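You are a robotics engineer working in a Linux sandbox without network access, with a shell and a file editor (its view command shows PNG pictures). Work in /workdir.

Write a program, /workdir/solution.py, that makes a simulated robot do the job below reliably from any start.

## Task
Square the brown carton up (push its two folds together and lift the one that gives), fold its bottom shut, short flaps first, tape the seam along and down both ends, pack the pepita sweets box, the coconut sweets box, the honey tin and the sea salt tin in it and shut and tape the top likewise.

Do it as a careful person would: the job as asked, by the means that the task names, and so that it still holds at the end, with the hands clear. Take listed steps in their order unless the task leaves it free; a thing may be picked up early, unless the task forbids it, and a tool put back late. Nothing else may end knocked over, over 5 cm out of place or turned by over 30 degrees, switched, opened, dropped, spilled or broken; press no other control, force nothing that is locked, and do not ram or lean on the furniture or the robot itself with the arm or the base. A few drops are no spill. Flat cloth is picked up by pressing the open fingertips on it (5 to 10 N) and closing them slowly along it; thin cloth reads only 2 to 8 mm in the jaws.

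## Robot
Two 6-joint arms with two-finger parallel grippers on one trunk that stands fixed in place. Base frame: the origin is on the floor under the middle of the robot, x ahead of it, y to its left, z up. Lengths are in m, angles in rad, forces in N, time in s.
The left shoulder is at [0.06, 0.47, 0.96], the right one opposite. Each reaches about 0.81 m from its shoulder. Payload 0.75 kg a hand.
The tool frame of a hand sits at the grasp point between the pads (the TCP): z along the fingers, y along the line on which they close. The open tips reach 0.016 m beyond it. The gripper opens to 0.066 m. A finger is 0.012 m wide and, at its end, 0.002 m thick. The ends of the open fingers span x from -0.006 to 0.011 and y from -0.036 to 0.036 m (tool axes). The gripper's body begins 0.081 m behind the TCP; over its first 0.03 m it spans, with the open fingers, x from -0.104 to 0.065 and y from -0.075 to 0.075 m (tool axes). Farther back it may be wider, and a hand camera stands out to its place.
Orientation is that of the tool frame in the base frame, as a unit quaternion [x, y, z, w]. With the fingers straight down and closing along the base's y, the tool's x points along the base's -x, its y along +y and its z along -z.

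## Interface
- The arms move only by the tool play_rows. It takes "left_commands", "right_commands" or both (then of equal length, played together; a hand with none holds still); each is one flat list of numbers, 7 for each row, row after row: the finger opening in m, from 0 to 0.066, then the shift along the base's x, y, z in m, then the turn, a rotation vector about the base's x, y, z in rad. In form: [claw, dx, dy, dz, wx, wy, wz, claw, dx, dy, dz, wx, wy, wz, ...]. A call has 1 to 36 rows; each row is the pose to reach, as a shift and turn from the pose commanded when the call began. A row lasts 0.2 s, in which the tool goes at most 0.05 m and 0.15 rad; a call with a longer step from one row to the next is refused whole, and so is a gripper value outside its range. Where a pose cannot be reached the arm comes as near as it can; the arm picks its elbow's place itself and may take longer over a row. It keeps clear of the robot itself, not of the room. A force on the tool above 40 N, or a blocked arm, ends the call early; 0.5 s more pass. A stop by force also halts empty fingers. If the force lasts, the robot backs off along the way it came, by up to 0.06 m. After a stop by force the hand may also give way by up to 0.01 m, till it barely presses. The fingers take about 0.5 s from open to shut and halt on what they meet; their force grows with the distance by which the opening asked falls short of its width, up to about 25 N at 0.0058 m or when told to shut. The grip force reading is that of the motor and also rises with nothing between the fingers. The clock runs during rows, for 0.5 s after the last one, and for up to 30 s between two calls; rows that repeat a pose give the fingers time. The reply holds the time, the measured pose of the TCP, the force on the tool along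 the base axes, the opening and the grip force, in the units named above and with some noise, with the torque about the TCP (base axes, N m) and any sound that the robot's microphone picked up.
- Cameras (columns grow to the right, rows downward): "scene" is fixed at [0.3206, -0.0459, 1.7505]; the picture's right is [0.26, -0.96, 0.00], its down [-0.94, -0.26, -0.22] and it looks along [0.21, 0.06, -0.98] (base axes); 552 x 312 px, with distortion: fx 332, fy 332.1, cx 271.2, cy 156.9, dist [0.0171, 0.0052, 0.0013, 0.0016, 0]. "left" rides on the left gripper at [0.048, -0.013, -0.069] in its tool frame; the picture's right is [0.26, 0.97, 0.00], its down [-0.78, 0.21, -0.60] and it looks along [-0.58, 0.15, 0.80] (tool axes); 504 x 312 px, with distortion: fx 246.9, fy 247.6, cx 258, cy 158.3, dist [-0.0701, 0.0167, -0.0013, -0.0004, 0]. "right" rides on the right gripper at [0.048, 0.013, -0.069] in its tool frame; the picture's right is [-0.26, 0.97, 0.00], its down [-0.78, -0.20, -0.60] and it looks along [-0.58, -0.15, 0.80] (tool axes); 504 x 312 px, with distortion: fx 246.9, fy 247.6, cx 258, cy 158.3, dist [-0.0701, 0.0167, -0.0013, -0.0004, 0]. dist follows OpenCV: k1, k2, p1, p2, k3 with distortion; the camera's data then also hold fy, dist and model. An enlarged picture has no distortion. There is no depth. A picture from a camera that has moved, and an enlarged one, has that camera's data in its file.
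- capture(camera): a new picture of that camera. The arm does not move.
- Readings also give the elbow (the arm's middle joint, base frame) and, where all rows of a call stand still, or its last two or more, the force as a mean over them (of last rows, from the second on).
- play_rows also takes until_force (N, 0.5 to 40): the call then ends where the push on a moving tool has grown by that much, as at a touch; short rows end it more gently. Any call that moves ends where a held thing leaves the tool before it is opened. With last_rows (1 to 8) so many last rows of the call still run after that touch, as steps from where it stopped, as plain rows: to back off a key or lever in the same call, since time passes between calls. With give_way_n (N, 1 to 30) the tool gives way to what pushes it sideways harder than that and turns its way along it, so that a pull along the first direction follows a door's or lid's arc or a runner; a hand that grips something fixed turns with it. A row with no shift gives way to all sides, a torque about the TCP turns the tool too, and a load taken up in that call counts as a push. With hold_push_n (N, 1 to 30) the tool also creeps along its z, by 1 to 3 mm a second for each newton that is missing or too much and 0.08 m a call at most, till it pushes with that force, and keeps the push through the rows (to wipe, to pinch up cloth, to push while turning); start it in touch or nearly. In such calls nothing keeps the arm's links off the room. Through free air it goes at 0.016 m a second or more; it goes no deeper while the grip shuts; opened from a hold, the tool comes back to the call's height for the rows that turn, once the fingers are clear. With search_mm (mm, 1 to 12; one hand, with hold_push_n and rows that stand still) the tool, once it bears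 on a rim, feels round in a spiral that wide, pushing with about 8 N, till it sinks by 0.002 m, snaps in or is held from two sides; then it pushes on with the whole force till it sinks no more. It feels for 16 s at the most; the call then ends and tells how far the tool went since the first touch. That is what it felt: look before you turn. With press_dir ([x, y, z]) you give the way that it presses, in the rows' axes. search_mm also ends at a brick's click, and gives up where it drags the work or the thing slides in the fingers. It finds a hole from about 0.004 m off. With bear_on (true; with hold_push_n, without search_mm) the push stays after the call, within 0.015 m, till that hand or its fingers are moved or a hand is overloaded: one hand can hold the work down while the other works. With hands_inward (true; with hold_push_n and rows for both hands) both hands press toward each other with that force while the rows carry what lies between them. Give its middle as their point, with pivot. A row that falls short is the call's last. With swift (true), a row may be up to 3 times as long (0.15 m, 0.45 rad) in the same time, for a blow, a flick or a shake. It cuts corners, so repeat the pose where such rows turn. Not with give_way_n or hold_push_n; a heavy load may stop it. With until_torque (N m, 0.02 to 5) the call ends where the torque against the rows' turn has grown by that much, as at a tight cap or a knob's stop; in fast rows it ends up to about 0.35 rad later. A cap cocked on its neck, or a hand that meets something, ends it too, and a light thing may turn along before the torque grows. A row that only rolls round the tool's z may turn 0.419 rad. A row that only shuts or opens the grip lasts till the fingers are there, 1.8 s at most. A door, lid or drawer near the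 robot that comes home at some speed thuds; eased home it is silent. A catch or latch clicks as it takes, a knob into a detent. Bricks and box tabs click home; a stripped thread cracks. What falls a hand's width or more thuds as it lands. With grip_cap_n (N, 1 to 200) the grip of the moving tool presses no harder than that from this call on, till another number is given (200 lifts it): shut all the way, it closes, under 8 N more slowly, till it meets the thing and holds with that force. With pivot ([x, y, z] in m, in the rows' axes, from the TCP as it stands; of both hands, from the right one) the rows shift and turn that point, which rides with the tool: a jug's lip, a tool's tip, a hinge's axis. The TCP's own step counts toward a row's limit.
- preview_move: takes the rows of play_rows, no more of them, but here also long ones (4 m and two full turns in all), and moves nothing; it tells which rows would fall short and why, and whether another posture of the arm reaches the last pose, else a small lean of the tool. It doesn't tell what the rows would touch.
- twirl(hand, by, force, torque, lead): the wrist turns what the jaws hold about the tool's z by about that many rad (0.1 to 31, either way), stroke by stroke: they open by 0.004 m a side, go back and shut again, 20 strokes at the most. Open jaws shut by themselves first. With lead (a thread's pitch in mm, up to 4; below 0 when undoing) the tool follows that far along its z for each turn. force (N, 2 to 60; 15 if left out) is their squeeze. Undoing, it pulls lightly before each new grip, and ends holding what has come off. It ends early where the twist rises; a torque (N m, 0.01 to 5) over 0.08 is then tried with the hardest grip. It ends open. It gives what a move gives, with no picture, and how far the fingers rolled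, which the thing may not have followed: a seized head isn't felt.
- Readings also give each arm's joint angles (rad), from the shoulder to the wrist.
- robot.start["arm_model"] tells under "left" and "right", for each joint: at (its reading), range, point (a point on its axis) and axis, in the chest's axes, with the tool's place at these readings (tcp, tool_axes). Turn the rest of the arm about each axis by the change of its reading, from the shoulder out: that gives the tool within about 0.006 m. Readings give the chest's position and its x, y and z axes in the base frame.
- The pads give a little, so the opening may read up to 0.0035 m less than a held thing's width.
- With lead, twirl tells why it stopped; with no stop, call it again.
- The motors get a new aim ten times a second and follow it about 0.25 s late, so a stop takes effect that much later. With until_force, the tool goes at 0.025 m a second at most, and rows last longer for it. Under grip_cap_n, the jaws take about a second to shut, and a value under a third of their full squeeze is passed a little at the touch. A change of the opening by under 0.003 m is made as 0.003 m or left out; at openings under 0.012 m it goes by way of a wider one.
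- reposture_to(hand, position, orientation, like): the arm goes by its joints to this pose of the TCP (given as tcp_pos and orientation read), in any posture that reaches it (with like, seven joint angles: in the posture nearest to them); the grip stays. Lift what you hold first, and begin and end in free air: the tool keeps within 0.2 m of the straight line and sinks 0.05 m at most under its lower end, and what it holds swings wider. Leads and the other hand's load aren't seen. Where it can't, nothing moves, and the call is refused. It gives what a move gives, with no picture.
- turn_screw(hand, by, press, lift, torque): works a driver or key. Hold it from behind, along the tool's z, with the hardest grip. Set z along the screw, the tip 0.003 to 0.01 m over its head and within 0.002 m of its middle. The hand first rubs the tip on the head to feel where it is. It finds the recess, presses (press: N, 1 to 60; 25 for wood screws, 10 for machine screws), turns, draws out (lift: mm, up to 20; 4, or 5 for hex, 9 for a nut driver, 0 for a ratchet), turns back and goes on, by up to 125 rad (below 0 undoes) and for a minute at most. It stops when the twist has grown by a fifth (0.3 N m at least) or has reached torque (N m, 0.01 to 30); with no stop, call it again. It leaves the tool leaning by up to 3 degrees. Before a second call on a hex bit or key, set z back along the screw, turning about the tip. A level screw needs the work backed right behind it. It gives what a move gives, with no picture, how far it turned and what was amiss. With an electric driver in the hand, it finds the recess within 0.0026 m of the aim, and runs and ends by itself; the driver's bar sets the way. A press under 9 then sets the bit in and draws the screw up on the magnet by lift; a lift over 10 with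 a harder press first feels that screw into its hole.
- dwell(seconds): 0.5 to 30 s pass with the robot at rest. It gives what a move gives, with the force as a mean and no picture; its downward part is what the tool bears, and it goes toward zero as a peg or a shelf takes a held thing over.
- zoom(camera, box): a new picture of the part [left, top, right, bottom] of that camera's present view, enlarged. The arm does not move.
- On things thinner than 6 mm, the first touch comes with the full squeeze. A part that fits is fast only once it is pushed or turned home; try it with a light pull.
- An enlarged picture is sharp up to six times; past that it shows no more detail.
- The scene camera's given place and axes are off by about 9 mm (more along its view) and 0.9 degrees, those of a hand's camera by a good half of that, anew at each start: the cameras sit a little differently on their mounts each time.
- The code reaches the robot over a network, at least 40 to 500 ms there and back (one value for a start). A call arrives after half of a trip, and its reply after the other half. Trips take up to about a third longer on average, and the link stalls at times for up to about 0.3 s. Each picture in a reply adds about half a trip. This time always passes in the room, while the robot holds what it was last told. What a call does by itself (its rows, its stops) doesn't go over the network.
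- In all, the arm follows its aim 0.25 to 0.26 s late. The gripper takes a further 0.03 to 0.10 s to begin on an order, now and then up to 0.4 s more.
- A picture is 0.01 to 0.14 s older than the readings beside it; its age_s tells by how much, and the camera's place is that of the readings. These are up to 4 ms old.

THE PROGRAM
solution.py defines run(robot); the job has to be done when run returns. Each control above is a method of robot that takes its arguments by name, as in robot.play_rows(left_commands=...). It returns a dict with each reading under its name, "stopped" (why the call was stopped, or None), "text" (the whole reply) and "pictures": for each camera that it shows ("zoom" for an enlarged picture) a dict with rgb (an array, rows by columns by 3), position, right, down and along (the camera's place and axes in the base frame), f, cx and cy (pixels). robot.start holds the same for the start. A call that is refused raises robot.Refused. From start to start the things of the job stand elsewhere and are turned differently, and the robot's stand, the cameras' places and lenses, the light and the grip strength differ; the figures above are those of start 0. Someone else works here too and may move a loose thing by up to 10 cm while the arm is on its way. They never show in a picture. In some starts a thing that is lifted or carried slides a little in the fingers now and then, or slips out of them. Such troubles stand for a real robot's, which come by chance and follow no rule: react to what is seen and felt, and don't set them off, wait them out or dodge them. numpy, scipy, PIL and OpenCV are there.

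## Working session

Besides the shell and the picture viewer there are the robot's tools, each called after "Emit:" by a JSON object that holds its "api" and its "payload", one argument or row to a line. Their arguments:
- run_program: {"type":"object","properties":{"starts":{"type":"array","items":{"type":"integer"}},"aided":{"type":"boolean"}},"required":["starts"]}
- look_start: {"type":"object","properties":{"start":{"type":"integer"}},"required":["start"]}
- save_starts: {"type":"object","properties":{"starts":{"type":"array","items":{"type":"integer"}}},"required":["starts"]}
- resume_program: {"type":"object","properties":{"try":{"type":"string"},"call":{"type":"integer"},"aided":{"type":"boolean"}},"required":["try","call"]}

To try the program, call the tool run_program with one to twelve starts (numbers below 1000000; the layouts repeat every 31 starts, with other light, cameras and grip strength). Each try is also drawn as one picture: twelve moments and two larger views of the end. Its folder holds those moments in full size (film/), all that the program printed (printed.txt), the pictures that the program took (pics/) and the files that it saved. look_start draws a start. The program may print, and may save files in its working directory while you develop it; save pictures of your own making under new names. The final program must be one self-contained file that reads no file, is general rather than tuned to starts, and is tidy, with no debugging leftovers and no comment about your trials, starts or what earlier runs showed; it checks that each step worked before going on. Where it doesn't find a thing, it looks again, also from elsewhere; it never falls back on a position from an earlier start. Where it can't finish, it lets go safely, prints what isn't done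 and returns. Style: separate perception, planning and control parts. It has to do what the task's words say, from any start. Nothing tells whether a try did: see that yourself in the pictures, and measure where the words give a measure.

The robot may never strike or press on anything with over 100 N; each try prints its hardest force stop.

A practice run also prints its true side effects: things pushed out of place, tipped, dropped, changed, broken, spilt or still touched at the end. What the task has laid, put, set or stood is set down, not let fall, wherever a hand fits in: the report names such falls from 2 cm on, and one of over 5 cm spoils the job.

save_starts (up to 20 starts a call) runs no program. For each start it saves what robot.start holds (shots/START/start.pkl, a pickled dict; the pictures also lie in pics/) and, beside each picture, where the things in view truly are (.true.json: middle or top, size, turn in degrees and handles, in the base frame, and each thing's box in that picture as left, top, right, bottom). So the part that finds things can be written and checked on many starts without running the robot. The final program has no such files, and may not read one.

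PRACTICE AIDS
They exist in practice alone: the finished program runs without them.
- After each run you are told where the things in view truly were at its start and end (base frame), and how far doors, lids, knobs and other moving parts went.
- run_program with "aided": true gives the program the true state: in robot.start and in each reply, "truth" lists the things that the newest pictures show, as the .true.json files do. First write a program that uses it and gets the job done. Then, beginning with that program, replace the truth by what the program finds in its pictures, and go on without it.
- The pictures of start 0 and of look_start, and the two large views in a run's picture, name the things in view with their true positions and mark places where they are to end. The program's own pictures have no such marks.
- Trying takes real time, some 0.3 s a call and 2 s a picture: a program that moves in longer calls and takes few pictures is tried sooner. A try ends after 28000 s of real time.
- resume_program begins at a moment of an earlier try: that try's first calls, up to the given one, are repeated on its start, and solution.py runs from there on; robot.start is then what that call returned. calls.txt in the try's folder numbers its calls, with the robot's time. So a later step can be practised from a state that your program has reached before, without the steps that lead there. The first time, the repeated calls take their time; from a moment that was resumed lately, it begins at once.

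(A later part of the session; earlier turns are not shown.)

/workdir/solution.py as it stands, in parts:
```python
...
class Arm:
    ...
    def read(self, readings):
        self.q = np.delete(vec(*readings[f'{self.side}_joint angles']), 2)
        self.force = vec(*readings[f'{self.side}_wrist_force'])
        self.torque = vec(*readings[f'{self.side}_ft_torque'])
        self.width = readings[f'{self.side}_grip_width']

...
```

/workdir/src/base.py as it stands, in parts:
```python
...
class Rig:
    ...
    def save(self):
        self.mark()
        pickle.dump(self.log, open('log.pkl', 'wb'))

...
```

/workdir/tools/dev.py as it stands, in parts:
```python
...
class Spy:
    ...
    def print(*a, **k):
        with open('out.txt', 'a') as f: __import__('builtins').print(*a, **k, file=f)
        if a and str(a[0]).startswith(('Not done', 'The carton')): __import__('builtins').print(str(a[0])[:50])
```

```bash
cd /workdir; wc -l solution.py; grep -n "# dev" solution.py | head; grep -n "truth" solution.py | head; python3 -c "import ast;ast.parse(open('solution.py').read());print('ok')"
```

```text
2552 solution.py
ok
```

Emit:
{"api": "run_program", "payload": {
  "starts": [20,21,22,23]
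}}

```text
start 20: the program ran to its end; ended at 1447 s after 962 calls; force stops 0; side effects: none; picture: runs/091_start20/film.png
truly, at the start (base frame, m): brown carton middle [0.378, -0.228, 0.732], turned -64.0 degrees; pepita sweets box middle [0.523, 0.171, 0.753], turned -113.0 degrees; brown carton inside top [0.338, -0.248, 0.803], turned -64.0 degrees; coconut sweets box middle [0.399, 0.103, 0.758], turned -105.0 degrees; honey tin middle [0.432, 0.202, 0.759], turned -109.0 degrees; sea salt tin middle [0.489, 0.072, 0.759], turned -109.0 degrees; parts board middle [0.462, 0.139, 0.734], turned -109.0 degrees; brown carton left wall middle [0.365, -0.201, 0.738], turned to 2.0 degrees (shut 90.0, open 0.0); brown carton left bottom flap middle [0.291, -0.237, 0.738], turned to 0.0 degrees (shut 90.0, open 0.0); brown carton front bottom flap middle [0.3, -0.266, 0.732], turned to 0.0 degrees (shut 90.0, open 0.0); brown carton left top flap middle [0.439, -0.165, 0.738], turned to 0.0 degrees (shut 90.0, open 0.0); brown carton back wall middle [0.44, -0.354, 0.741], turned to 178.0 degrees (shut 90.0, open 0.0); brown carton front top flap middle [0.455, -0.19, 0.732], turned to 0.0 degrees (shut 90.0, open 0.0); brown carton back bottom flap middle [0.362, -0.392, 0.741], turned to 0.0 degrees (shut 90.0, open 0.0); brown carton back top flap middle [0.517, -0.316, 0.741], turned to 0.0 degrees (shut 90.0, open 0.0)
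truly, at the end (base frame, m): brown carton middle [0.489, -0.02, 0.782], turned -8.0 degrees; red tape gun middle [0.392, -0.608, 0.759], turned -4.0 degrees
truly, parts that move: brown carton left wall turns from 90 (shut) to 0 (open) degrees: 2 at the start, 2 to 135 on the way, 87.3 at the end; brown carton left bottom flap turns from 90 (shut) to 0 (open) degrees: 0 at the start, 0 to 95.2 on the way, 89.7 at the end; brown carton front bottom flap turns from 90 (shut) to 0 (open) degrees: 0 at the start, 0 to 90.4 on the way, 90 at the end; brown carton left top flap turns from 90 (shut) to 0 (open) degrees: 0 at the start, 0 to 148.9 on the way, 90 at the end; brown carton back wall turns from 90 (shut) to 0 (open) degrees: 178 at the start, 45 to 178 on the way, 92.7 at the end; brown carton front top flap turns from 90 (shut) to 0 (open) degrees: 0 at the start, 0 to 90.3 on the way, 90.3 at the end; brown carton back bottom flap turns from 90 (shut) to 0 (open) degrees: 0 at the start, -1.4 to 90.4 on the way, 90 at the end; brown carton back top flap turns from 90 (shut) to 0 (open) degrees: 0 at the start, -5.3 to 90.3 on the way, 90.3 at the end
Done: find the things
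Done: make room
Done: square the carton up
Done: stand it up
Done: shut and tape its bottom
Done: turn it over
Done: move it to be packed
Done: pack the honey tin
Done: pack the sea salt tin
Done: pack the coconut sweets box
Done: pack the pepita sweets box
Done: shut and tape its top
Done: put the tape gun back
The carton is packed and taped shut.

start 21: the program ran to its end; ended at 1302 s after 950 calls; force stops 0; side effects: none; picture: runs/091_start21/film.png
truly, at the start (base frame, m): brown carton middle [0.452, -0.208, 0.732], turned -97.0 degrees; pepita sweets box middle [0.519, 0.195, 0.753], turned -79.0 degrees; brown carton inside top [0.408, -0.203, 0.803], turned -97.0 degrees; coconut sweets box middle [0.454, 0.068, 0.758], turned -71.0 degrees; honey tin middle [0.426, 0.17, 0.759], turned -75.0 degrees; sea salt tin middle [0.547, 0.094, 0.759], turned -75.0 degrees; brown carton left bottom flap middle [0.374, -0.168, 0.738], turned to 0.0 degrees (shut 90.0, open 0.0); brown carton front bottom flap middle [0.366, -0.198, 0.732], turned to 0.0 degrees (shut 90.0, open 0.0); brown carton left wall middle [0.456, -0.178, 0.738], turned to 2.0 degrees (shut 90.0, open 0.0); brown carton back bottom flap middle [0.349, -0.336, 0.741], turned to 0.0 degrees (shut 90.0, open 0.0); brown carton back wall middle [0.435, -0.347, 0.741], turned to 178.0 degrees (shut 90.0, open 0.0); brown carton left top flap middle [0.538, -0.189, 0.738], turned to 0.0 degrees (shut 90.0, open 0.0); parts board middle [0.486, 0.134, 0.734], turned -75.0 degrees; brown carton front top flap middle [0.538, -0.219, 0.732], turned to 0.0 degrees (shut 90.0, open 0.0); brown carton back top flap middle [0.52, -0.358, 0.741], turned to 0.0 degrees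 (shut 90.0, open 0.0)
truly, at the end (base frame, m): brown carton middle [0.496, -0.033, 0.782], turned -8.0 degrees; brown carton back top flap middle [0.488, -0.141, 0.833], turned to 90.3 degrees (shut 90.0, open 0.0); red tape gun middle [0.52, -0.609, 0.759], turned 6.0 degrees
truly, parts that move: brown carton left bottom flap turns from 90 (shut) to 0 (open) degrees: 0 at the start, -0.2 to 95.6 on the way, 89.7 at the end; brown carton front bottom flap turns from 90 (shut) to 0 (open) degrees: 0 at the start, 0 to 90.5 on the way, 90 at the end; brown carton left wall turns from 90 (shut) to 0 (open) degrees: 2 at the start, 2 to 135 on the way, 87.2 at the end; brown carton back bottom flap turns from 90 (shut) to 0 (open) degrees: 0 at the start, 0 to 90.4 on the way, 90 at the end; brown carton back wall turns from 90 (shut) to 0 (open) degrees: 178 at the start, 45 to 178 on the way, 92.8 at the end; brown carton left top flap turns from 90 (shut) to 0 (open) degrees: 0 at the start, 0 to 149 on the way, 90 at the end; brown carton front top flap turns from 90 (shut) to 0 (open) degrees: 0 at the start, -0.6 to 90.3 on the way, 90.3 at the end; brown carton back top flap turns from 90 (shut) to 0 (open) degrees: 0 at the start, -3.6 to 90.3 on the way, 90.3 at the end
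Done: find the things
Done: make room
Done: square the carton up
Done: stand it up
Done: shut and tape its bottom
Done: turn it over
Done: move it to be packed
Done: pack the honey tin
Done: pack the sea salt tin
Done: pack the coconut sweets box
Done: pack the pepita sweets box
Done: shut and tape its top
Done: put the tape gun back
The carton is packed and taped shut.

start 22: the program ran to its end; ended at 1132 s after 486 calls; force stops 0; side effects: none; picture: runs/091_start22/film.png
truly, at the start (base frame, m): brown carton middle [0.411, -0.177, 0.732], turned -98.0 degrees; pepita sweets box middle [0.572, 0.102, 0.753], turned -167.0 degrees; brown carton inside top [0.367, -0.171, 0.803], turned -98.0 degrees; coconut sweets box middle [0.444, 0.163, 0.758], turned -159.0 degrees; honey tin middle [0.545, 0.194, 0.759], turned -163.0 degrees; sea salt tin middle [0.472, 0.072, 0.759], turned -163.0 degrees; brown carton left wall middle [0.416, -0.147, 0.738], turned to 2.0 degrees (shut 90.0, open 0.0); brown carton left bottom flap middle [0.334, -0.135, 0.738], turned to 0.0 degrees (shut 90.0, open 0.0); brown carton front bottom flap middle [0.326, -0.164, 0.732], turned to 0.0 degrees (shut 90.0, open 0.0); brown carton left top flap middle [0.497, -0.159, 0.738], turned to 0.0 degrees (shut 90.0, open 0.0); brown carton front top flap middle [0.497, -0.19, 0.732], turned to 0.0 degrees (shut 90.0, open 0.0); brown carton back wall middle [0.391, -0.316, 0.741], turned to 178.0 degrees (shut 90.0, open 0.0); brown carton back bottom flap middle [0.305, -0.303, 0.741], turned to 0.0 degrees (shut 90.0, open 0.0); parts board middle [0.511, 0.133, 0.734], turned -163.0 degrees; brown carton back top flap middle [0.476, -0.328, 0.741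], turned to 0.0 degrees (shut 90.0, open 0.0); carton leaflet middle [0.788, -0.121, 0.863], turned -90.0 degrees
truly, at the end (base frame, m): brown carton middle [0.414, -0.02, 0.851], turned -180.0 degrees; pepita sweets box middle [0.572, 0.102, 0.753], turned -167.0 degrees; brown carton inside top [0.415, -0.092, 0.896], turned -180.0 degrees; coconut sweets box middle [0.444, 0.163, 0.758], turned -159.0 degrees; honey tin middle [0.545, 0.194, 0.759], turned -163.0 degrees; sea salt tin middle [0.472, 0.072, 0.759], turned -163.0 degrees; brown carton back bottom flap middle [0.409, -0.135, 0.924], turned to 53.2 degrees (shut 90.0, open 0.0); brown carton back wall middle [0.409, -0.164, 0.851], turned to 92.6 degrees (shut 90.0, open 0.0); brown carton right bottom flap middle [0.345, -0.094, 0.898], turned to 89.9 degrees (shut 90.0, open 0.0); brown carton left bottom flap middle [0.478, -0.09, 0.899], turned to 88.6 degrees (shut 90.0, open 0.0); red tape gun middle [0.601, -0.539, 0.757], turned 162.0 degrees; brown carton right wall middle [0.31, -0.093, 0.851], turned to 87.4 degrees (shut 90.0, open 0.0)
truly, parts that move: brown carton left wall turns from 90 (shut) to 0 (open) degrees: 2 at the start, 2 to 135 on the way, 87.4 at the end; brown carton left bottom flap turns from 90 (shut) to 0 (open) degrees: 0 at the start, -0.2 to 96.7 on the way, 88.6 at the end; brown carton front bottom flap turns from 90 (shut) to 0 (open) degrees: 0 at the start, 0 to 90.3 on the way, 52.6 at the end; brown carton left top flap turns from 90 (shut) to 0 (open) degrees: 0 at the start, 0 to 0 on the way, 0 at the end; brown carton front top flap turns from 90 (shut) to 0 (open) degrees: 0 at the start, -0.3 to 10 on the way, 0.5 at the end; brown carton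 back wall turns from 90 (shut) to 0 (open) degrees: 178 at the start, 45 to 178 on the way, 92.6 at the end; brown carton back bottom flap turns from 90 (shut) to 0 (open) degrees: 0 at the start, -1.1 to 90.3 on the way, 53.2 at the end; brown carton back top flap turns from 90 (shut) to 0 (open) degrees: 0 at the start, -0.7 to 2 on the way, 0.7 at the end
Done: find the things
Done: make room
Done: square the carton up
Done: stand it up
The tape gun has slipped from the hand.
Setback: the strip of tape is not whole
Setback: the tape gun is not to be seen
Setback: the tape gun is not to be seen
Setback: the tape gun is not to be seen
Setback: the tape gun is not to be seen
Not done: shut and tape its bottom; turn it over; move it to be packed; pack the honey tin; pack the sea salt tin; pack the coconut sweets box; pack the pepita sweets box; shut and tape its top; put the tape gun back

start 23: the program ran to its end; ended at 1367 s after 991 calls; force stops 0; side effects: none; picture: runs/091_start23/film.png
truly, at the start (base frame, m): brown carton middle [0.413, -0.139, 0.732], turned -68.0 degrees; pepita sweets box middle [0.519, 0.214, 0.753], turned -78.0 degrees; brown carton inside top [0.372, -0.155, 0.803], turned -68.0 degrees; coconut sweets box middle [0.456, 0.087, 0.758], turned -70.0 degrees; honey tin middle [0.427, 0.188, 0.759], turned -74.0 degrees; sea salt tin middle [0.548, 0.113, 0.759], turned -74.0 degrees; brown carton left bottom flap middle [0.325, -0.141, 0.738], turned to 0.0 degrees (shut 90.0, open 0.0); brown carton left wall middle [0.402, -0.111, 0.738], turned to 2.0 degrees (shut 90.0, open 0.0); brown carton front bottom flap middle [0.333, -0.171, 0.732], turned to 0.0 degrees (shut 90.0, open 0.0); brown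 carton back wall middle [0.465, -0.269, 0.741], turned to 178.0 degrees (shut 90.0, open 0.0); brown carton back bottom flap middle [0.385, -0.301, 0.741], turned to 0.0 degrees (shut 90.0, open 0.0); brown carton left top flap middle [0.479, -0.08, 0.738], turned to 0.0 degrees (shut 90.0, open 0.0); brown carton front top flap middle [0.493, -0.107, 0.732], turned to 0.0 degrees (shut 90.0, open 0.0); parts board middle [0.487, 0.153, 0.734], turned -74.0 degrees; brown carton back top flap middle [0.545, -0.237, 0.741], turned to 0.0 degrees (shut 90.0, open 0.0); red tape gun middle [0.47, -0.54, 0.759], turned -1.0 degrees
truly, at the end (base frame, m): brown carton middle [0.497, -0.027, 0.782], turned -11.0 degrees; red tape gun middle [0.468, -0.542, 0.759], turned -1.0 degrees; brown carton back top flap middle [0.482, -0.134, 0.833], turned to 90.3 degrees (shut 90.0, open 0.0)
truly, parts that move: brown carton left bottom flap turns from 90 (shut) to 0 (open) degrees: 0 at the start, -0.2 to 98.6 on the way, 89.7 at the end; brown carton left wall turns from 90 (shut) to 0 (open) degrees: 2 at the start, 2 to 135 on the way, 87.2 at the end; brown carton front bottom flap turns from 90 (shut) to 0 (open) degrees: 0 at the start, -1.5 to 90.3 on the way, 90 at the end; brown carton back wall turns from 90 (shut) to 0 (open) degrees: 178 at the start, 45 to 178 on the way, 92.8 at the end; brown carton back bottom flap turns from 90 (shut) to 0 (open) degrees: 0 at the start, -0.2 to 90.3 on the way, 90 at the end; brown carton left top flap turns from 90 (shut) to 0 (open) degrees: 0 at the start, 0 to 146.1 on the way, 90 at the end; brown carton front top flap turns from 90 (shut) to 0 (open) degrees: 0 at the start, 0 to 90.3 on the way, 90.3 at the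 end; brown carton back top flap turns from 90 (shut) to 0 (open) degrees: 0 at the start, -6 to 90.3 on the way, 90.3 at the end
Done: find the things
Done: make room
Done: square the carton up
Done: stand it up
Setback: a flap has jammed
Done: shut and tape its bottom
Done: turn it over
Done: move it to be packed
Done: pack the honey tin
Done: pack the sea salt tin
Done: pack the coconut sweets box
Done: pack the pepita sweets box
Done: shut and tape its top
Done: put the tape gun back
The carton is packed and taped shut.
```

View /workdir/runs/091_start22/film.png

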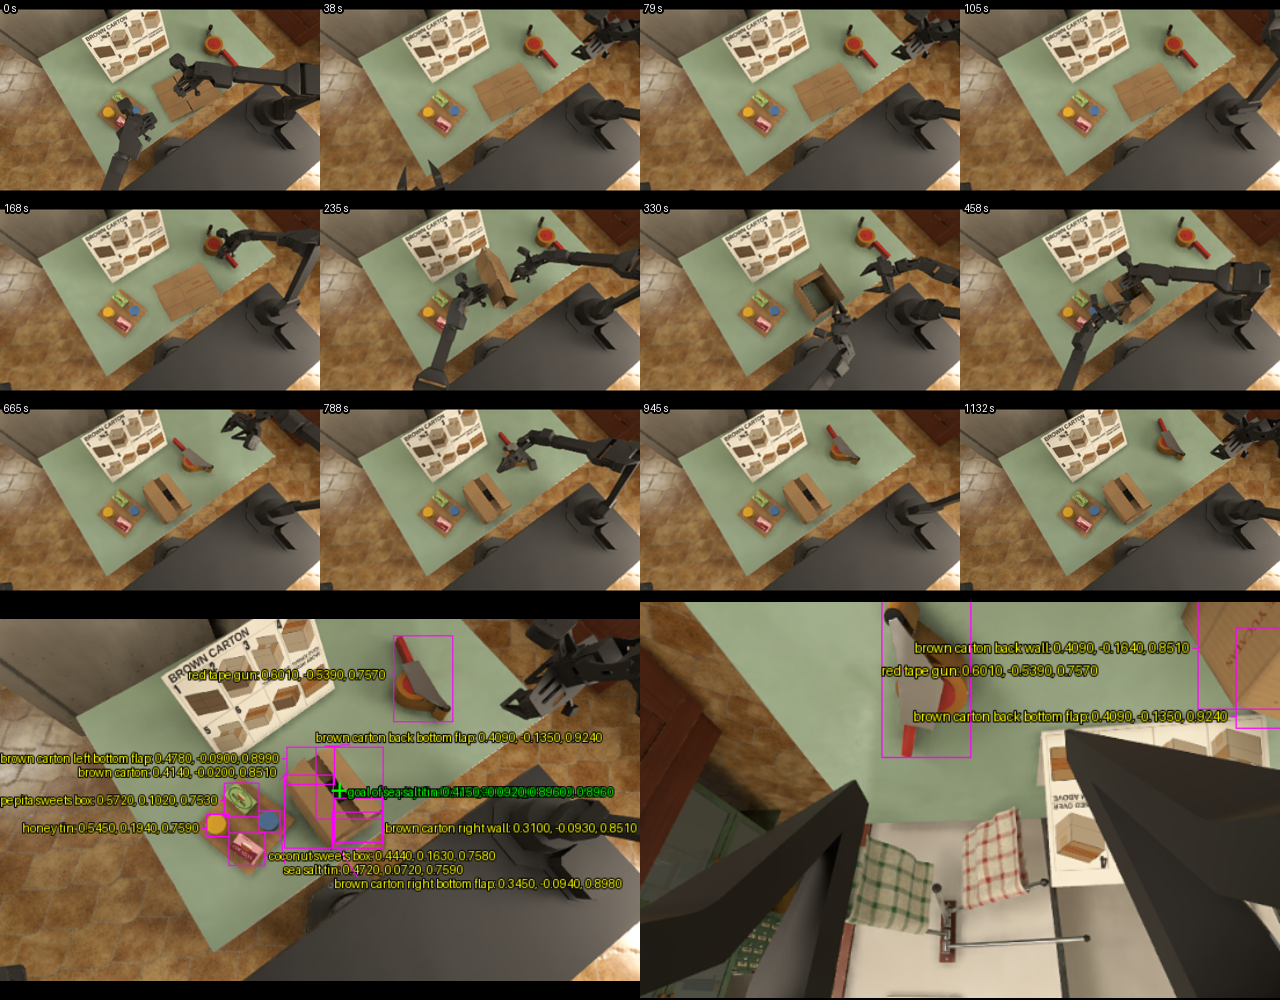

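```bash
cd /workdir; ls runs/091_start22 runs/091_start22/pics | head -150; tail -80 runs/091_start22/calls.txt | cut -c1-200
```

```text
runs/091_start22:
calls.txt
film
film.png
pics
printed.txt
solution.py

runs/091_start22/pics:
000_left.json
000_left.png
000_right.json
000_right.png
000_scene.json
000_scene.png
006_zoom.json
006_zoom.png
007_zoom.json
007_zoom.png
008_zoom.json
008_zoom.png
009_zoom.json
009_zoom.png
010_zoom.json
010_zoom.png
014_left.json
014_left.png
018_left.json
018_left.png
022_left.json
022_left.png
026_left.json
026_left.png
029_left.json
029_left.png
033_left.json
033_left.png
037_left.json
037_left.png
041_left.json
041_left.png
044_left.json
044_left.png
048_left.json
048_left.png
052_left.json
052_left.png
056_left.json
056_left.png
062_right.json
062_right.png
065_right.json
065_right.png
069_right.json
069_right.png
072_right.json
072_right.png
076_right.json
076_right.png
080_right.json
080_right.png
084_right.json
084_right.png
087_right.json
087_right.png
091_right.json
091_right.png
094_right.json
094_right.png
098_right.json
098_right.png
102_right.json
102_right.png
107_right.json
107_right.png
108_zoom.json
108_zoom.png
112_right.json
112_right.png
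113_zoom.json
113_zoom.png
126_left.json
126_left.png
130_right.json
130_right.png
131_zoom.json
131_zoom.png
134_zoom.json
134_zoom.png
165_left.json
165_left.png
169_right.json
169_right.png
170_zoom.json
170_zoom.png
174_right.json
174_right.png
175_zoom.json
175_zoom.png
186_left.json
186_left.png
189_right.json
189_right.png
190_zoom.json
190_zoom.png
196_zoom.json
196_zoom.png
208_left.json
208_left.png
213_right.json
213_right.png
214_zoom.json
214_zoom.png
221_zoom.json
221_zoom.png
237_left.json
237_left.png
240_right.json
240_right.png
241_zoom.json
241_zoom.png
245_right.json
245_right.png
246_zoom.json
246_zoom.png
259_left.json
259_left.png
262_right.json
262_right.png
263_zoom.json
263_zoom.png
267_right.json
267_right.png
268_zoom.json
268_zoom.png
284_left.json
284_left.png
288_right.json
288_right.png
289_zoom.json
289_zoom.png
297_right.json
297_right.png
298_zoom.json
298_zoom.png
351_right.json
351_right.png
352_zoom.json
352_zoom.png
356_right.json
407 832.9 s play_rows
408 833.8 s play_rows
409 834.1 s capture
410 834.4 s zoom
411 860.4 s play_rows
412 861.3 s play_rows
413 861.6 s capture
414 861.9 s zoom
415 868.4 s play_rows
416 869.4 s play_rows
417 869.6 s capture
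418 869.9 s zoom
419 894.3 s play_rows
420 895.3 s play_rows
421 895.5 s capture
422 895.9 s zoom
423 900.8 s play_rows
424 901.7 s play_rows
425 902.7 s play_rows
426 907.7 s play_rows
427 909.7 s play_rows
428 910.7 s play_rows
429 910.9 s capture
430 911.3 s zoom
431 936.9 s play_rows
432 937.8 s play_rows
433 938.1 s capture
434 938.5 s zoom
435 944.8 s play_rows
436 945.7 s play_rows
437 946.0 s capture
438 946.4 s zoom
439 970.1 s play_rows
440 971.0 s play_rows
441 971.3 s capture
442 971.7 s zoom
443 977.9 s play_rows
444 978.8 s play_rows
445 979.1 s capture
446 979.4 s zoom
447 1004.9 s play_rows
448 1005.9 s play_rows
449 1006.2 s capture
450 1006.6 s zoom
451 1012.3 s play_rows
452 1013.3 s play_rows
453 1014.2 s play_rows
454 1016.8 s play_rows
455 1018.6 s play_rows
456 1019.5 s play_rows
457 1019.9 s capture
458 1020.2 s zoom
459 1045.8 s play_rows
460 1046.8 s play_rows
461 1047.2 s capture
462 1047.5 s zoom
463 1054.4 s play_rows
464 1055.4 s play_rows
465 1055.6 s capture
466 1056.0 s zoom
467 1081.7 s play_rows
468 1082.7 s play_rows
469 1082.9 s capture
470 1083.3 s zoom
471 1089.5 s play_rows
472 1090.5 s play_rows
473 1090.7 s capture
474 1091.1 s zoom
475 1116.9 s play_rows
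476 1117.9 s play_rows
477 1118.1 s capture
478 1118.6 s zoom
479 1123.8 s play_rows
480 1124.7 s play_rows
481 1125.7 s play_rows
482 1128.5 s play_rows
483 1129.5 s play_rows
484 1130.4 s play_rows
485 1131.4 s play_rows
486 1132.4 s play_rows
```

```bash
cd /workdir; ls runs/091_start22/pics | grep png | sed -n '72,140p' | tr '\n' ' '; sed -n 295,405p runs/091_start22/calls.txt | awk '{printf "%s %s %s | ", $1,$2,$4}'; echo; grep -n "gun\|Gun" part/6_lookout.py | head -60
```

```text
357_zoom.png 361_right.png 362_zoom.png 372_right.png 373_zoom.png 384_right.png 385_zoom.png 389_right.png 390_zoom.png 393_right.png 394_zoom.png 398_right.png 399_zoom.png 402_right.png 403_zoom.png 407_right.png 408_zoom.png 419_right.png 420_zoom.png 424_right.png 425_zoom.png 428_right.png 429_zoom.png 433_right.png 434_zoom.png 437_right.png 438_zoom.png 441_right.png 442_zoom.png 450_right.png 451_zoom.png 454_right.png 455_zoom.png 459_right.png 460_zoom.png 463_right.png 464_zoom.png 467_right.png 468_zoom.png 472_right.png 473_zoom.png 480_right.png 481_zoom.png 484_right.png 485_zoom.png 489_right.png 490_zoom.png 493_right.png 494_zoom.png 497_right.png 498_zoom.png 502_right.png 503_zoom.png 510_right.png 511_zoom.png 514_right.png 515_zoom.png 518_right.png 519_zoom.png 523_right.png 524_zoom.png 527_right.png 528_zoom.png 531_right.png 532_zoom.png 295 486.1 play_rows | 296 487.5 play_rows | 297 488.9 play_rows | 298 490.0 play_rows | 299 491.6 play_rows | 300 494.7 play_rows | 301 496.3 reposture_to | 302 498.1 play_rows | 303 499.0 play_rows | 304 500.2 play_rows | 305 501.2 play_rows | 306 502.3 play_rows | 307 503.7 play_rows | 308 505.7 play_rows | 309 507.0 play_rows | 310 507.3 capture | 311 507.7 zoom | 312 511.5 play_rows | 313 512.4 play_rows | 314 512.7 capture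 | 315 513.1 zoom | 316 516.8 play_rows | 317 517.8 play_rows | 318 518.7 play_rows | 319 519.0 capture | 320 519.3 zoom | 321 521.2 play_rows | 322 522.2 play_rows | 323 523.2 play_rows | 324 524.7 play_rows | 325 528.2 play_rows | 326 534.0 play_rows | 327 542.0 play_rows | 328 543.4 play_rows | 329 543.7 capture | 330 544.2 zoom | 331 546.6 play_rows | 332 550.0 play_rows | 333 551.4 play_rows | 334 553.1 reposture_to | 335 556.9 play_rows | 336 557.9 play_rows | 337 562.3 play_rows | 338 563.3 reposture_to | 339 565.1 play_rows | 340 566.5 play_rows | 341 566.7 capture | 342 567.1 zoom | 343 593.4 play_rows | 344 594.4 play_rows | 345 594.6 capture | 346 595.0 zoom | 347 603.9 play_rows | 348 604.8 play_rows | 349 605.0 capture | 350 605.4 zoom | 351 630.2 play_rows | 352 631.2 play_rows | 353 631.4 capture | 354 631.8 zoom | 355 639.4 play_rows | 356 640.3 play_rows | 357 640.5 capture | 358 640.9 zoom | 359 665.1 play_rows | 360 666.1 play_rows | 361 666.5 capture | 362 666.8 zoom | 363 671.8 play_rows | 364 672.7 play_rows | 365 673.7 play_rows | 366 677.9 play_rows | 367 678.9 play_rows | 368 679.9 play_rows | 369 680.9 play_rows | 370 681.8 play_rows | 371 683.4 play_rows | 372 684.3 play_rows | 373 684.6 capture | 374 684.9 zoom | 375 710.2 play_rows | 376 711.2 play_rows | 377 711.5 capture | 378 711.9 zoom | 379 719.2 play_rows | 380 720.2 play_rows | 381 720.5 capture | 382 720.8 zoom | 383 747.1 play_rows | 384 748.1 play_rows | 385 748.4 capture | 386 748.7 zoom | 387 754.8 play_rows | 388 756.0 play_rows | 389 756.2 capture | 390 756.6 zoom | 391 781.7 play_rows | 392 782.6 play_rows | 393 782.9 capture | 394 783.2 zoom | 395 788.1 play_rows | 396 789.1 play_rows | 397 790.0 play_rows | 398 796.2 play_rows | 399 798.6 play_rows | 400 799.6 play_rows | 401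 799.8 capture | 402 800.2 zoom | 403 825.0 play_rows | 404 826.0 play_rows | 405 826.2 capture | 
94:        self.note('tape gun', TAPE_GUN, pose)
114:    def find_fallen_gun(self, place):
115:        """Look for the tape gun in each of its rests, from afar and then closely. Gives its frame and its roll."""
116:        last = place_of(self.poses['tape gun'])
119:                views = self.screened(self.views_of(point, 0.14 + radius / 2, ['right']), 'tape gun')
120:                found = {roll: located(resting_gun(roll), views, point, radius, range(0, 360, 15), step)
127:            if match > 0.3 and self.planner.distances(corners, ('table', 'tape gun')).min() > -0.001:
128:                self.note('tape gun', resting_gun(roll), pose)
130:        raise Unseen('the tape gun is not to be seen')
158:    def gun_give(self, slides=(0,)):
159:        """How the tape gun has given in the right hand's fingers."""
160:        gun = self.rig.arms['right'].pose @ inverse(ON_HANDLE)
161:        give = gun_give(self.scene_view(place_of(gun @ shift(max(slides) / 2 - 0.03)), 0.125), gun, slides)
163:            raise Unseen('the tape gun is not to be seen in the hand')
166:    def gun_slide(self):
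167:        """How far the tape gun has slid along its handle, if that is more than it gives anyway."""
168:        slide = gun_slide(self.rig.view('right'), self.rig.arms['right'].pose @ inverse(ON_HANDLE))
170:            slide = max(slide, self.gun_give(np.arange(0, 0.11, 0.02))[2])
```

```bash
cd /workdir; cat part/6_lookout.py
```

```text
class Lookout:
    """Takes pictures with the fixed camera and with the free hands, and keeps track of where things are."""

    def __init__(self, rig, planner):
        self.rig, self.planner = rig, planner
        self.overview = View(rig.robot.start['pictures']['scene'], 'scene')
        self.table_z = self.table_front = None
        self.poses, self.shapes = {}, {}

    def go(self, side, q):
        self.rig.travel(side, self.planner.route(side, q))

    def note(self, name, shape, pose):
        self.poses[name], self.shapes[name] = pose, placed(shape, pose)
        self.planner.put_shape(name, self.shapes[name])

    def forget(self, name):
        self.shapes.pop(name, None)
        self.planner.forget(name)

    def lose(self, name, point):
        """A thing has fallen from over a point, so it is next looked for around there."""
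        self.forget(name)
        self.poses[name] = upright(max(point[0], self.table_front + 0.15), point[1], self.poses[name][2, 3], 0)

    def hand_view(self, side, q):
        self.go(side, q)
        self.rig.follow({side: self.rig.arms[side].goal}, openings={side: OPEN})
        return self.rig.view(side)

    def scene_view(self, target, radius):
        pixels = self.overview.pixels(target + radius * np.vstack([np.eye(3), -np.eye(3)]) @ self.overview.pose[:3, :3].T)
        half = self.overview.size / 2 * np.clip((np.ptp(pixels, axis=0) / self.overview.size).max(), 1 / 6, 1)
        middle = np.clip(pixels.mean(0), half, self.overview.size - half)
        return self.rig.view('scene', np.r_[middle - half, middle + half])

    def views_of(self, target, radius, hands, elsewhere=False, steepness=0.5):
        """Pictures of a place from these hands, which keep out of the fixed camera's way, and from that."""
        views = []
        for side in hands:
            arm = self.rig.arms[side]
            q, eyes = self.planner.viewpoints(side, target, 0.16 + radius, 0.34 + radius)
            if len(q):
                centres, radii = arm.kinematics.balls(q, OPEN)
                aside = (length(np.cross(centres - target, unit(self.overview.eye - target))) - radii).min(1)
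                way = np.abs(q - arm.q).max(1)
                cost = (np.abs(way - 1.2 * elsewhere) + 30 * np.maximum(radius - aside, 0)
                        + 20 * np.maximum(steepness - unit(eyes - target)[:, 2], 0))
                views.append(self.hand_view(side, q[cost.argmin()]))
        return views + [self.scene_view(target, radius)]

    def screened(self, views, *looked_for):
        for view in views:
            view.screens = [part for name, shape in self.shapes.items() if name not in looked_for for part in shape]
            view.screens.append(PLATFORM)
        return views

    def survey(self):
        """Calibrate the arms and cameras, then find the table and all that is on it."""
        self.planner.put('table', [(0.18, -1, 0), (1.4, 1, 0.85)])
        self.planner.put('leaflet', [(0.58, -1, 0), (1.4, 1, 1.04)])
        for side in SIDES:
            self.go(side, RESTING)
        size = self.overview.size
        views = [self.rig.view('scene', np.r_[size * corner, size * corner + size / 2])
                 for corner in itertools.product((0, 0.5), repeat=2)]
        views.append(self.scene_view(vec(0.75, -0.2, 0.85), 0.2))
        for stops in (6, 4, 4):
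            for side, target in zip(SIDES, (vec(0.55, 0.05, 0.75), vec(0.55, -0.35, 0.75))):
                tour = self.planner.tour(side, [target, vec(0.68, -0.2, 0.8)], stops)
                views += [self.hand_view(side, q) for q in tour]
                self.go(side, RESTING)
            calibration, marks, doubt = calibrated(views)
            if doubt < 0.002:
                break
        else:
            raise Setback('the pictures do not fit together')
        self.rig.adopt(calibration)
        for view, pose in zip(views, calibration.camera_poses(views)):
            view.balls = moved(pose @ inverse(view.pose), view.balls[0]), view.balls[1]
            view.pose = pose
        self.take_stock(self.screened(views), marks)

    def take_stock(self, views, marks):
        front, right, left = table_extent(views, NOMINAL_TABLE_Z)
        middle = vec(front + 0.2, (left + right) / 2, NOMINAL_TABLE_Z)
        pose, _ = located(FLAT_CARTON, views, middle + 0.17 * Y, 0.18, range(-45, 46, 6), 0.015, 0.01)
        self.note('carton', FLAT_CARTON, pose)
        self.table_z = middle[2] = pose[2, 3]
        self.table_front, right, left = table_extent(views, self.table_z)
        self.planner.put('table', [(self.table_front, right, 0), (1.4, left, self.table_z)])
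        self.planner.put('leaflet', *leaflet_extent(marks, middle))
        pose, _ = located(TAPE_GUN, views, middle + [0, -0.3, GUN_HALF_THICK], 0.25, range(-50, 51, 10), 0.012)
        self.note('tape gun', TAPE_GUN, pose)
        for name, solid in GOODS.items():
            pose, _ = located([(solid, np.eye(4))], views, middle + [0, 0.33, BOARD_HEIGHT], 0.27, yaws_of(name))
            self.note_good(name, pose)
        among = np.mean([place_of(self.poses[name]) for name in GOODS], 0) - BOARD_HEIGHT * Z
        self.note('board', BOARD, located(BOARD, self.screened(views), among, 0.05, range(0, 180, 6))[0])

    def find(self, name, shape, hands, yaws, radius, bar=0.45):
        """Look for an upright thing around its last known place, and again from elsewhere if need be."""
        last, views = self.poses[name], []
        middle = np.mean([moved(pose, solid.corners).mean(0) for solid, pose in placed(shape, last)], 0)
        for look in range(3):
            views = self.screened(views[:-1] + self.views_of(middle, radius + 0.04 * look, hands, look > 0), name)
            pose, match = located(shape, views, place_of(last), 0.12 + 0.08 * look, yaws)
            print('f%.0f' % (100 * match), end=' ')  # dev
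            if match > bar - 0.07 * look:
                self.note(name, shape, pose)
                return pose
        raise Unseen(f'the {name} is not to be seen')

    def find_fallen_gun(self, place):
        """Look for the tape gun in each of its rests, from afar and then closely. Gives its frame and its roll."""
        last = place_of(self.poses['tape gun'])
        for point in (last, place_of(place), last + 0.22 * X):
            for radius, step in ((0.3, 0.02), (0.06, 0.01)):
                views = self.screened(self.views_of(point, 0.14 + radius / 2, ['right']), 'tape gun')
                found = {roll: located(resting_gun(roll), views, point, radius, range(0, 360, 15), step)
                         for roll in GUN_RESTS}
                roll = max(found, key=lambda one: found[one][1])
                pose, match = found[roll]
                point = place_of(pose)
                print('fallen', roll, point, '%.0f' % yaw_of(pose), ['%.2f' % f[1] for f in found.values()])  # dev
            corners = moved(pose @ GUN_RESTS[roll], GUN_CORNERS)
            if match > 0.3 and self.planner.distances(corners, ('table', 'tape gun')).min() > -0.001:
                self.note('tape gun', resting_gun(roll), pose)
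                return pose, roll
        raise Unseen('the tape gun is not to be seen')

    def find_good(self, name, hands):
        """Look for one of the goods, which stands on the board or on the table."""
        for _ in range(2):
            pose = self.find(name, [(GOODS[name], np.eye(4))], hands, yaws_of(name), 0.06)
            on_board = np.abs(place_of(inverse(self.poses['board']) @ pose)).max() < 0.1
            rise = self.table_z + BOARD_HEIGHT * on_board - pose[2, 3]
            if abs(rise) < 0.002:
                return pose
            self.note_good(name, raised(pose, rise))
        return self.poses[name]

    def note_good(self, name, pose):
        self.note(name, [(GOODS[name], np.eye(4))], pose)

    def find_packed(self, name):
        """Look down into the carton for one of the goods."""
        middle = place_of(self.poses['carton'])
        views = self.screened(self.views_of(middle, 0.13, ['right'], steepness=0.97), name)
        pose, match = located([(GOODS[name], np.eye(4))], views, middle + (0.01 - ON_BOTTOM) * Z, 0.08, yaws_of(name),
                              height_doubt=0.004)
        print('packed %.2f' % match, end=' ')  # dev
        if match < 0.35:
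            raise Unseen(f'the {name} is neither on the table nor in the carton')
        self.poses[name] = pose
        self.forget(name)

    def gun_give(self, slides=(0,)):
        """How the tape gun has given in the right hand's fingers."""
        gun = self.rig.arms['right'].pose @ inverse(ON_HANDLE)
        give = gun_give(self.scene_view(place_of(gun @ shift(max(slides) / 2 - 0.03)), 0.125), gun, slides)
        if give is None:
            raise Unseen('the tape gun is not to be seen in the hand')
        return give

    def gun_slide(self):
        """How far the tape gun has slid along its handle, if that is more than it gives anyway."""
        slide = gun_slide(self.rig.view('right'), self.rig.arms['right'].pose @ inverse(ON_HANDLE))
        with contextlib.suppress(Unseen):
            slide = max(slide, self.gun_give(np.arange(0, 0.11, 0.02))[2])
        print('slide %.0f' % (slide * 1e3), end=' ')  # dev
        return slide * (slide > 0.035)

    def sees_tape(self, carton):
        bare = bare_spots(carton, self.screened(self.views_of(place_of(carton.pose), 0.14, SIDES), 'carton'))
        print('bare', bare, end=' ')  # dev
        return bare < 2

    def confirm(self, name, hands):
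        """Make sure, from where the hands are, that a thing has not been moved since it was found."""
        corners = np.vstack([moved(pose, solid.corners) for solid, pose in self.shapes[name]])
        views = [self.rig.view(side) for side in hands]
        views.append(self.scene_view(corners.mean(0), 0.03 + np.ptp(corners, axis=0).max() / 2))
        offset, match = displacement(self.shapes[name], self.screened(views, name))
        if length(offset) > 0.007 or match < 0.15:
            print('confirm', name, offset * 1e3, match)  # dev
            raise Setback(f'the {name} has been moved')

    def find_carton(self, expected, hands=SIDES, radius=0.12, others=()):
        """Look for the opened carton, which should be as expected or as one of the others, but may stand elsewhere."""
        views = []
        for look in range(3):
            views = views[:-1] + self.views_of(place_of(expected.pose), 0.17 + 0.03 * look, hands, look > 0)
            found = [measured_carton(guess, self.screened(views, 'carton'), radius, self.table_front)
                     for guess in (expected, *others)]
            print('m' + '/'.join('%.0f' % (100 * f[1]) for f in found), end=' ')  # dev
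            carton, match = max(found, key=lambda one: one[1] * (1.3 if one is found[0] else 1))
            if match > 0.3 - 0.04 * look:
                self.note('carton', carton.shape, carton.pose)
                return carton
        raise Setback('the carton is not as it should be')
```

```bash
cd /workdir; python3 - <<'E'
from PIL import Image
import glob
names=['361_right','362_zoom','372_right','373_zoom','384_right','385_zoom','389_right','390_zoom','393_right','394_zoom','398_right','399_zoom','402_right','403_zoom','407_right','408_zoom']
W=Image.new('RGB',(4*420,4*250))
for i,n in enumerate(names):
    im=Image.open(f'runs/091_start22/pics/{n}.png').resize((420,250)); W.paste(im,((i%4)*420,(i//4)*250))
W.save('/tmp/v.png')
E
grep -n "GUN_RESTS\|def resting_gun\|TAPE_GUN\b\|GUN_CORNERS" -n part/*.py; sed -n '/^GUN_HALF_THICK/,/^def resting_gun/p' part/2_shapes.py | head -80
```

```text
part/2_shapes.py:250:TAPE_GUN = [(cylinder(0.036, 0.02, 0.026, 'red'), shift(0.038, 0.0095)),
part/2_shapes.py:256:GUN_CORNERS = np.vstack([moved(pose, solid.corners) for solid, pose in [*TAPE_GUN, (PLATE, about_x(180))]])
part/2_shapes.py:261:    return shift(z=-GUN_HALF_THICK - moved(gun, GUN_CORNERS)[..., 2].min(-1)) @ gun
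part/2_shapes.py:265:GUN_RESTS = {roll: grounded(about_y(pitch) @ about_x(roll))
part/2_shapes.py:269:def resting_gun(roll):
part/2_shapes.py:271:    overturned = [(PLATE, about_x(180))] + [(solid, own @ about_x(180)) for solid, own in TAPE_GUN[1:]]
part/2_shapes.py:272:    return placed({0: TAPE_GUN, 180: overturned}.get(roll, overturned[:2] + TAPE_GUN), GUN_RESTS[roll])
part/2_shapes.py:300:    handle, roll = (moved(pose, solid.corners) for solid, pose in TAPE_GUN[1::2])
part/2_shapes.py:321:    handle, own = TAPE_GUN[1]
part/4_strokes.py:183:    rest = GUN_RESTS[roll]
part/4z_plans.py:124:        return min(self.planner.distances(moved(poses, GUN_CORNERS), ('table', 'tape gun')).min() / 0.03,
part/4z_plans.py:157:                        if self.gun_room(slid(gun, spot)[3:] @ GUN_RESTS[roll]) > 0
part/4z_plans.py:164:        resting = gun @ GUN_RESTS[roll]
part/4z_plans.py:165:        top = np.r_[place_of(resting @ TAPE_GUN[0][1])[:2], moved(resting, GUN_CORNERS)[:, 2].max()]
part/6_lookout.py:93:        pose, _ = located(TAPE_GUN, views, middle + [0, -0.3, GUN_HALF_THICK], 0.25, range(-50, 51, 10), 0.012)
part/6_lookout.py:94:        self.note('tape gun', TAPE_GUN, pose)
part/6_lookout.py:121:                         for roll in GUN_RESTS}
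part/6_lookout.py:126:            corners = moved(pose @ GUN_RESTS[roll], GUN_CORNERS)
part/7_job.py:96:                return self.lookout.find('tape gun', TAPE_GUN, ['right'], yaws, 0.17, 0.43)
part/7_job.py:122:        self.lookout.note('tape gun', TAPE_GUN, spot)
part/7_job.py:349:        self.lookout.note('tape gun', TAPE_GUN, gun)
GUN_HALF_THICK, ROLLER_RADIUS = 0.029, 0.012
ROLLER = shift(0.1415, -0.0505)
TAPE_GUN = [(cylinder(0.036, 0.02, 0.026, 'red'), shift(0.038, 0.0095)),
            (block(0.063, 0.0105, -0.016, 0.016, 'red'), shift(-0.086, -0.018)),
            (cylinder(ROLLER_RADIUS, -0.026, 0.026, 'black'), ROLLER),
            (cylinder(0.053, -0.024, 0.024, 'tape'), shift(0.038, 0.0095))]

PLATE = Solid([(-0.028, 0.027), (-0.028, -0.025), (0.07, -0.034), (0.147, 0.041), (0.141, 0.05)], 0.026, 0.029, 'steel')
GUN_CORNERS = np.vstack([moved(pose, solid.corners) for solid, pose in [*TAPE_GUN, (PLATE, about_x(180))]])


def grounded(gun):
    """The tape gun's poses raised or lowered till it touches the table, from a frame as high as the flat gun's."""
    return shift(z=-GUN_HALF_THICK - moved(gun, GUN_CORNERS)[..., 2].min(-1)) @ gun


# A fallen tape gun may rest on its plate, its belly, its hub or its back: each by its roll about the handle.
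GUN_RESTS = {roll: grounded(about_y(pitch) @ about_x(roll))
             for roll, pitch in ((0, 0), (90, -6.7), (180, 0), (270, -21.6))}


def resting_gun(roll):
```

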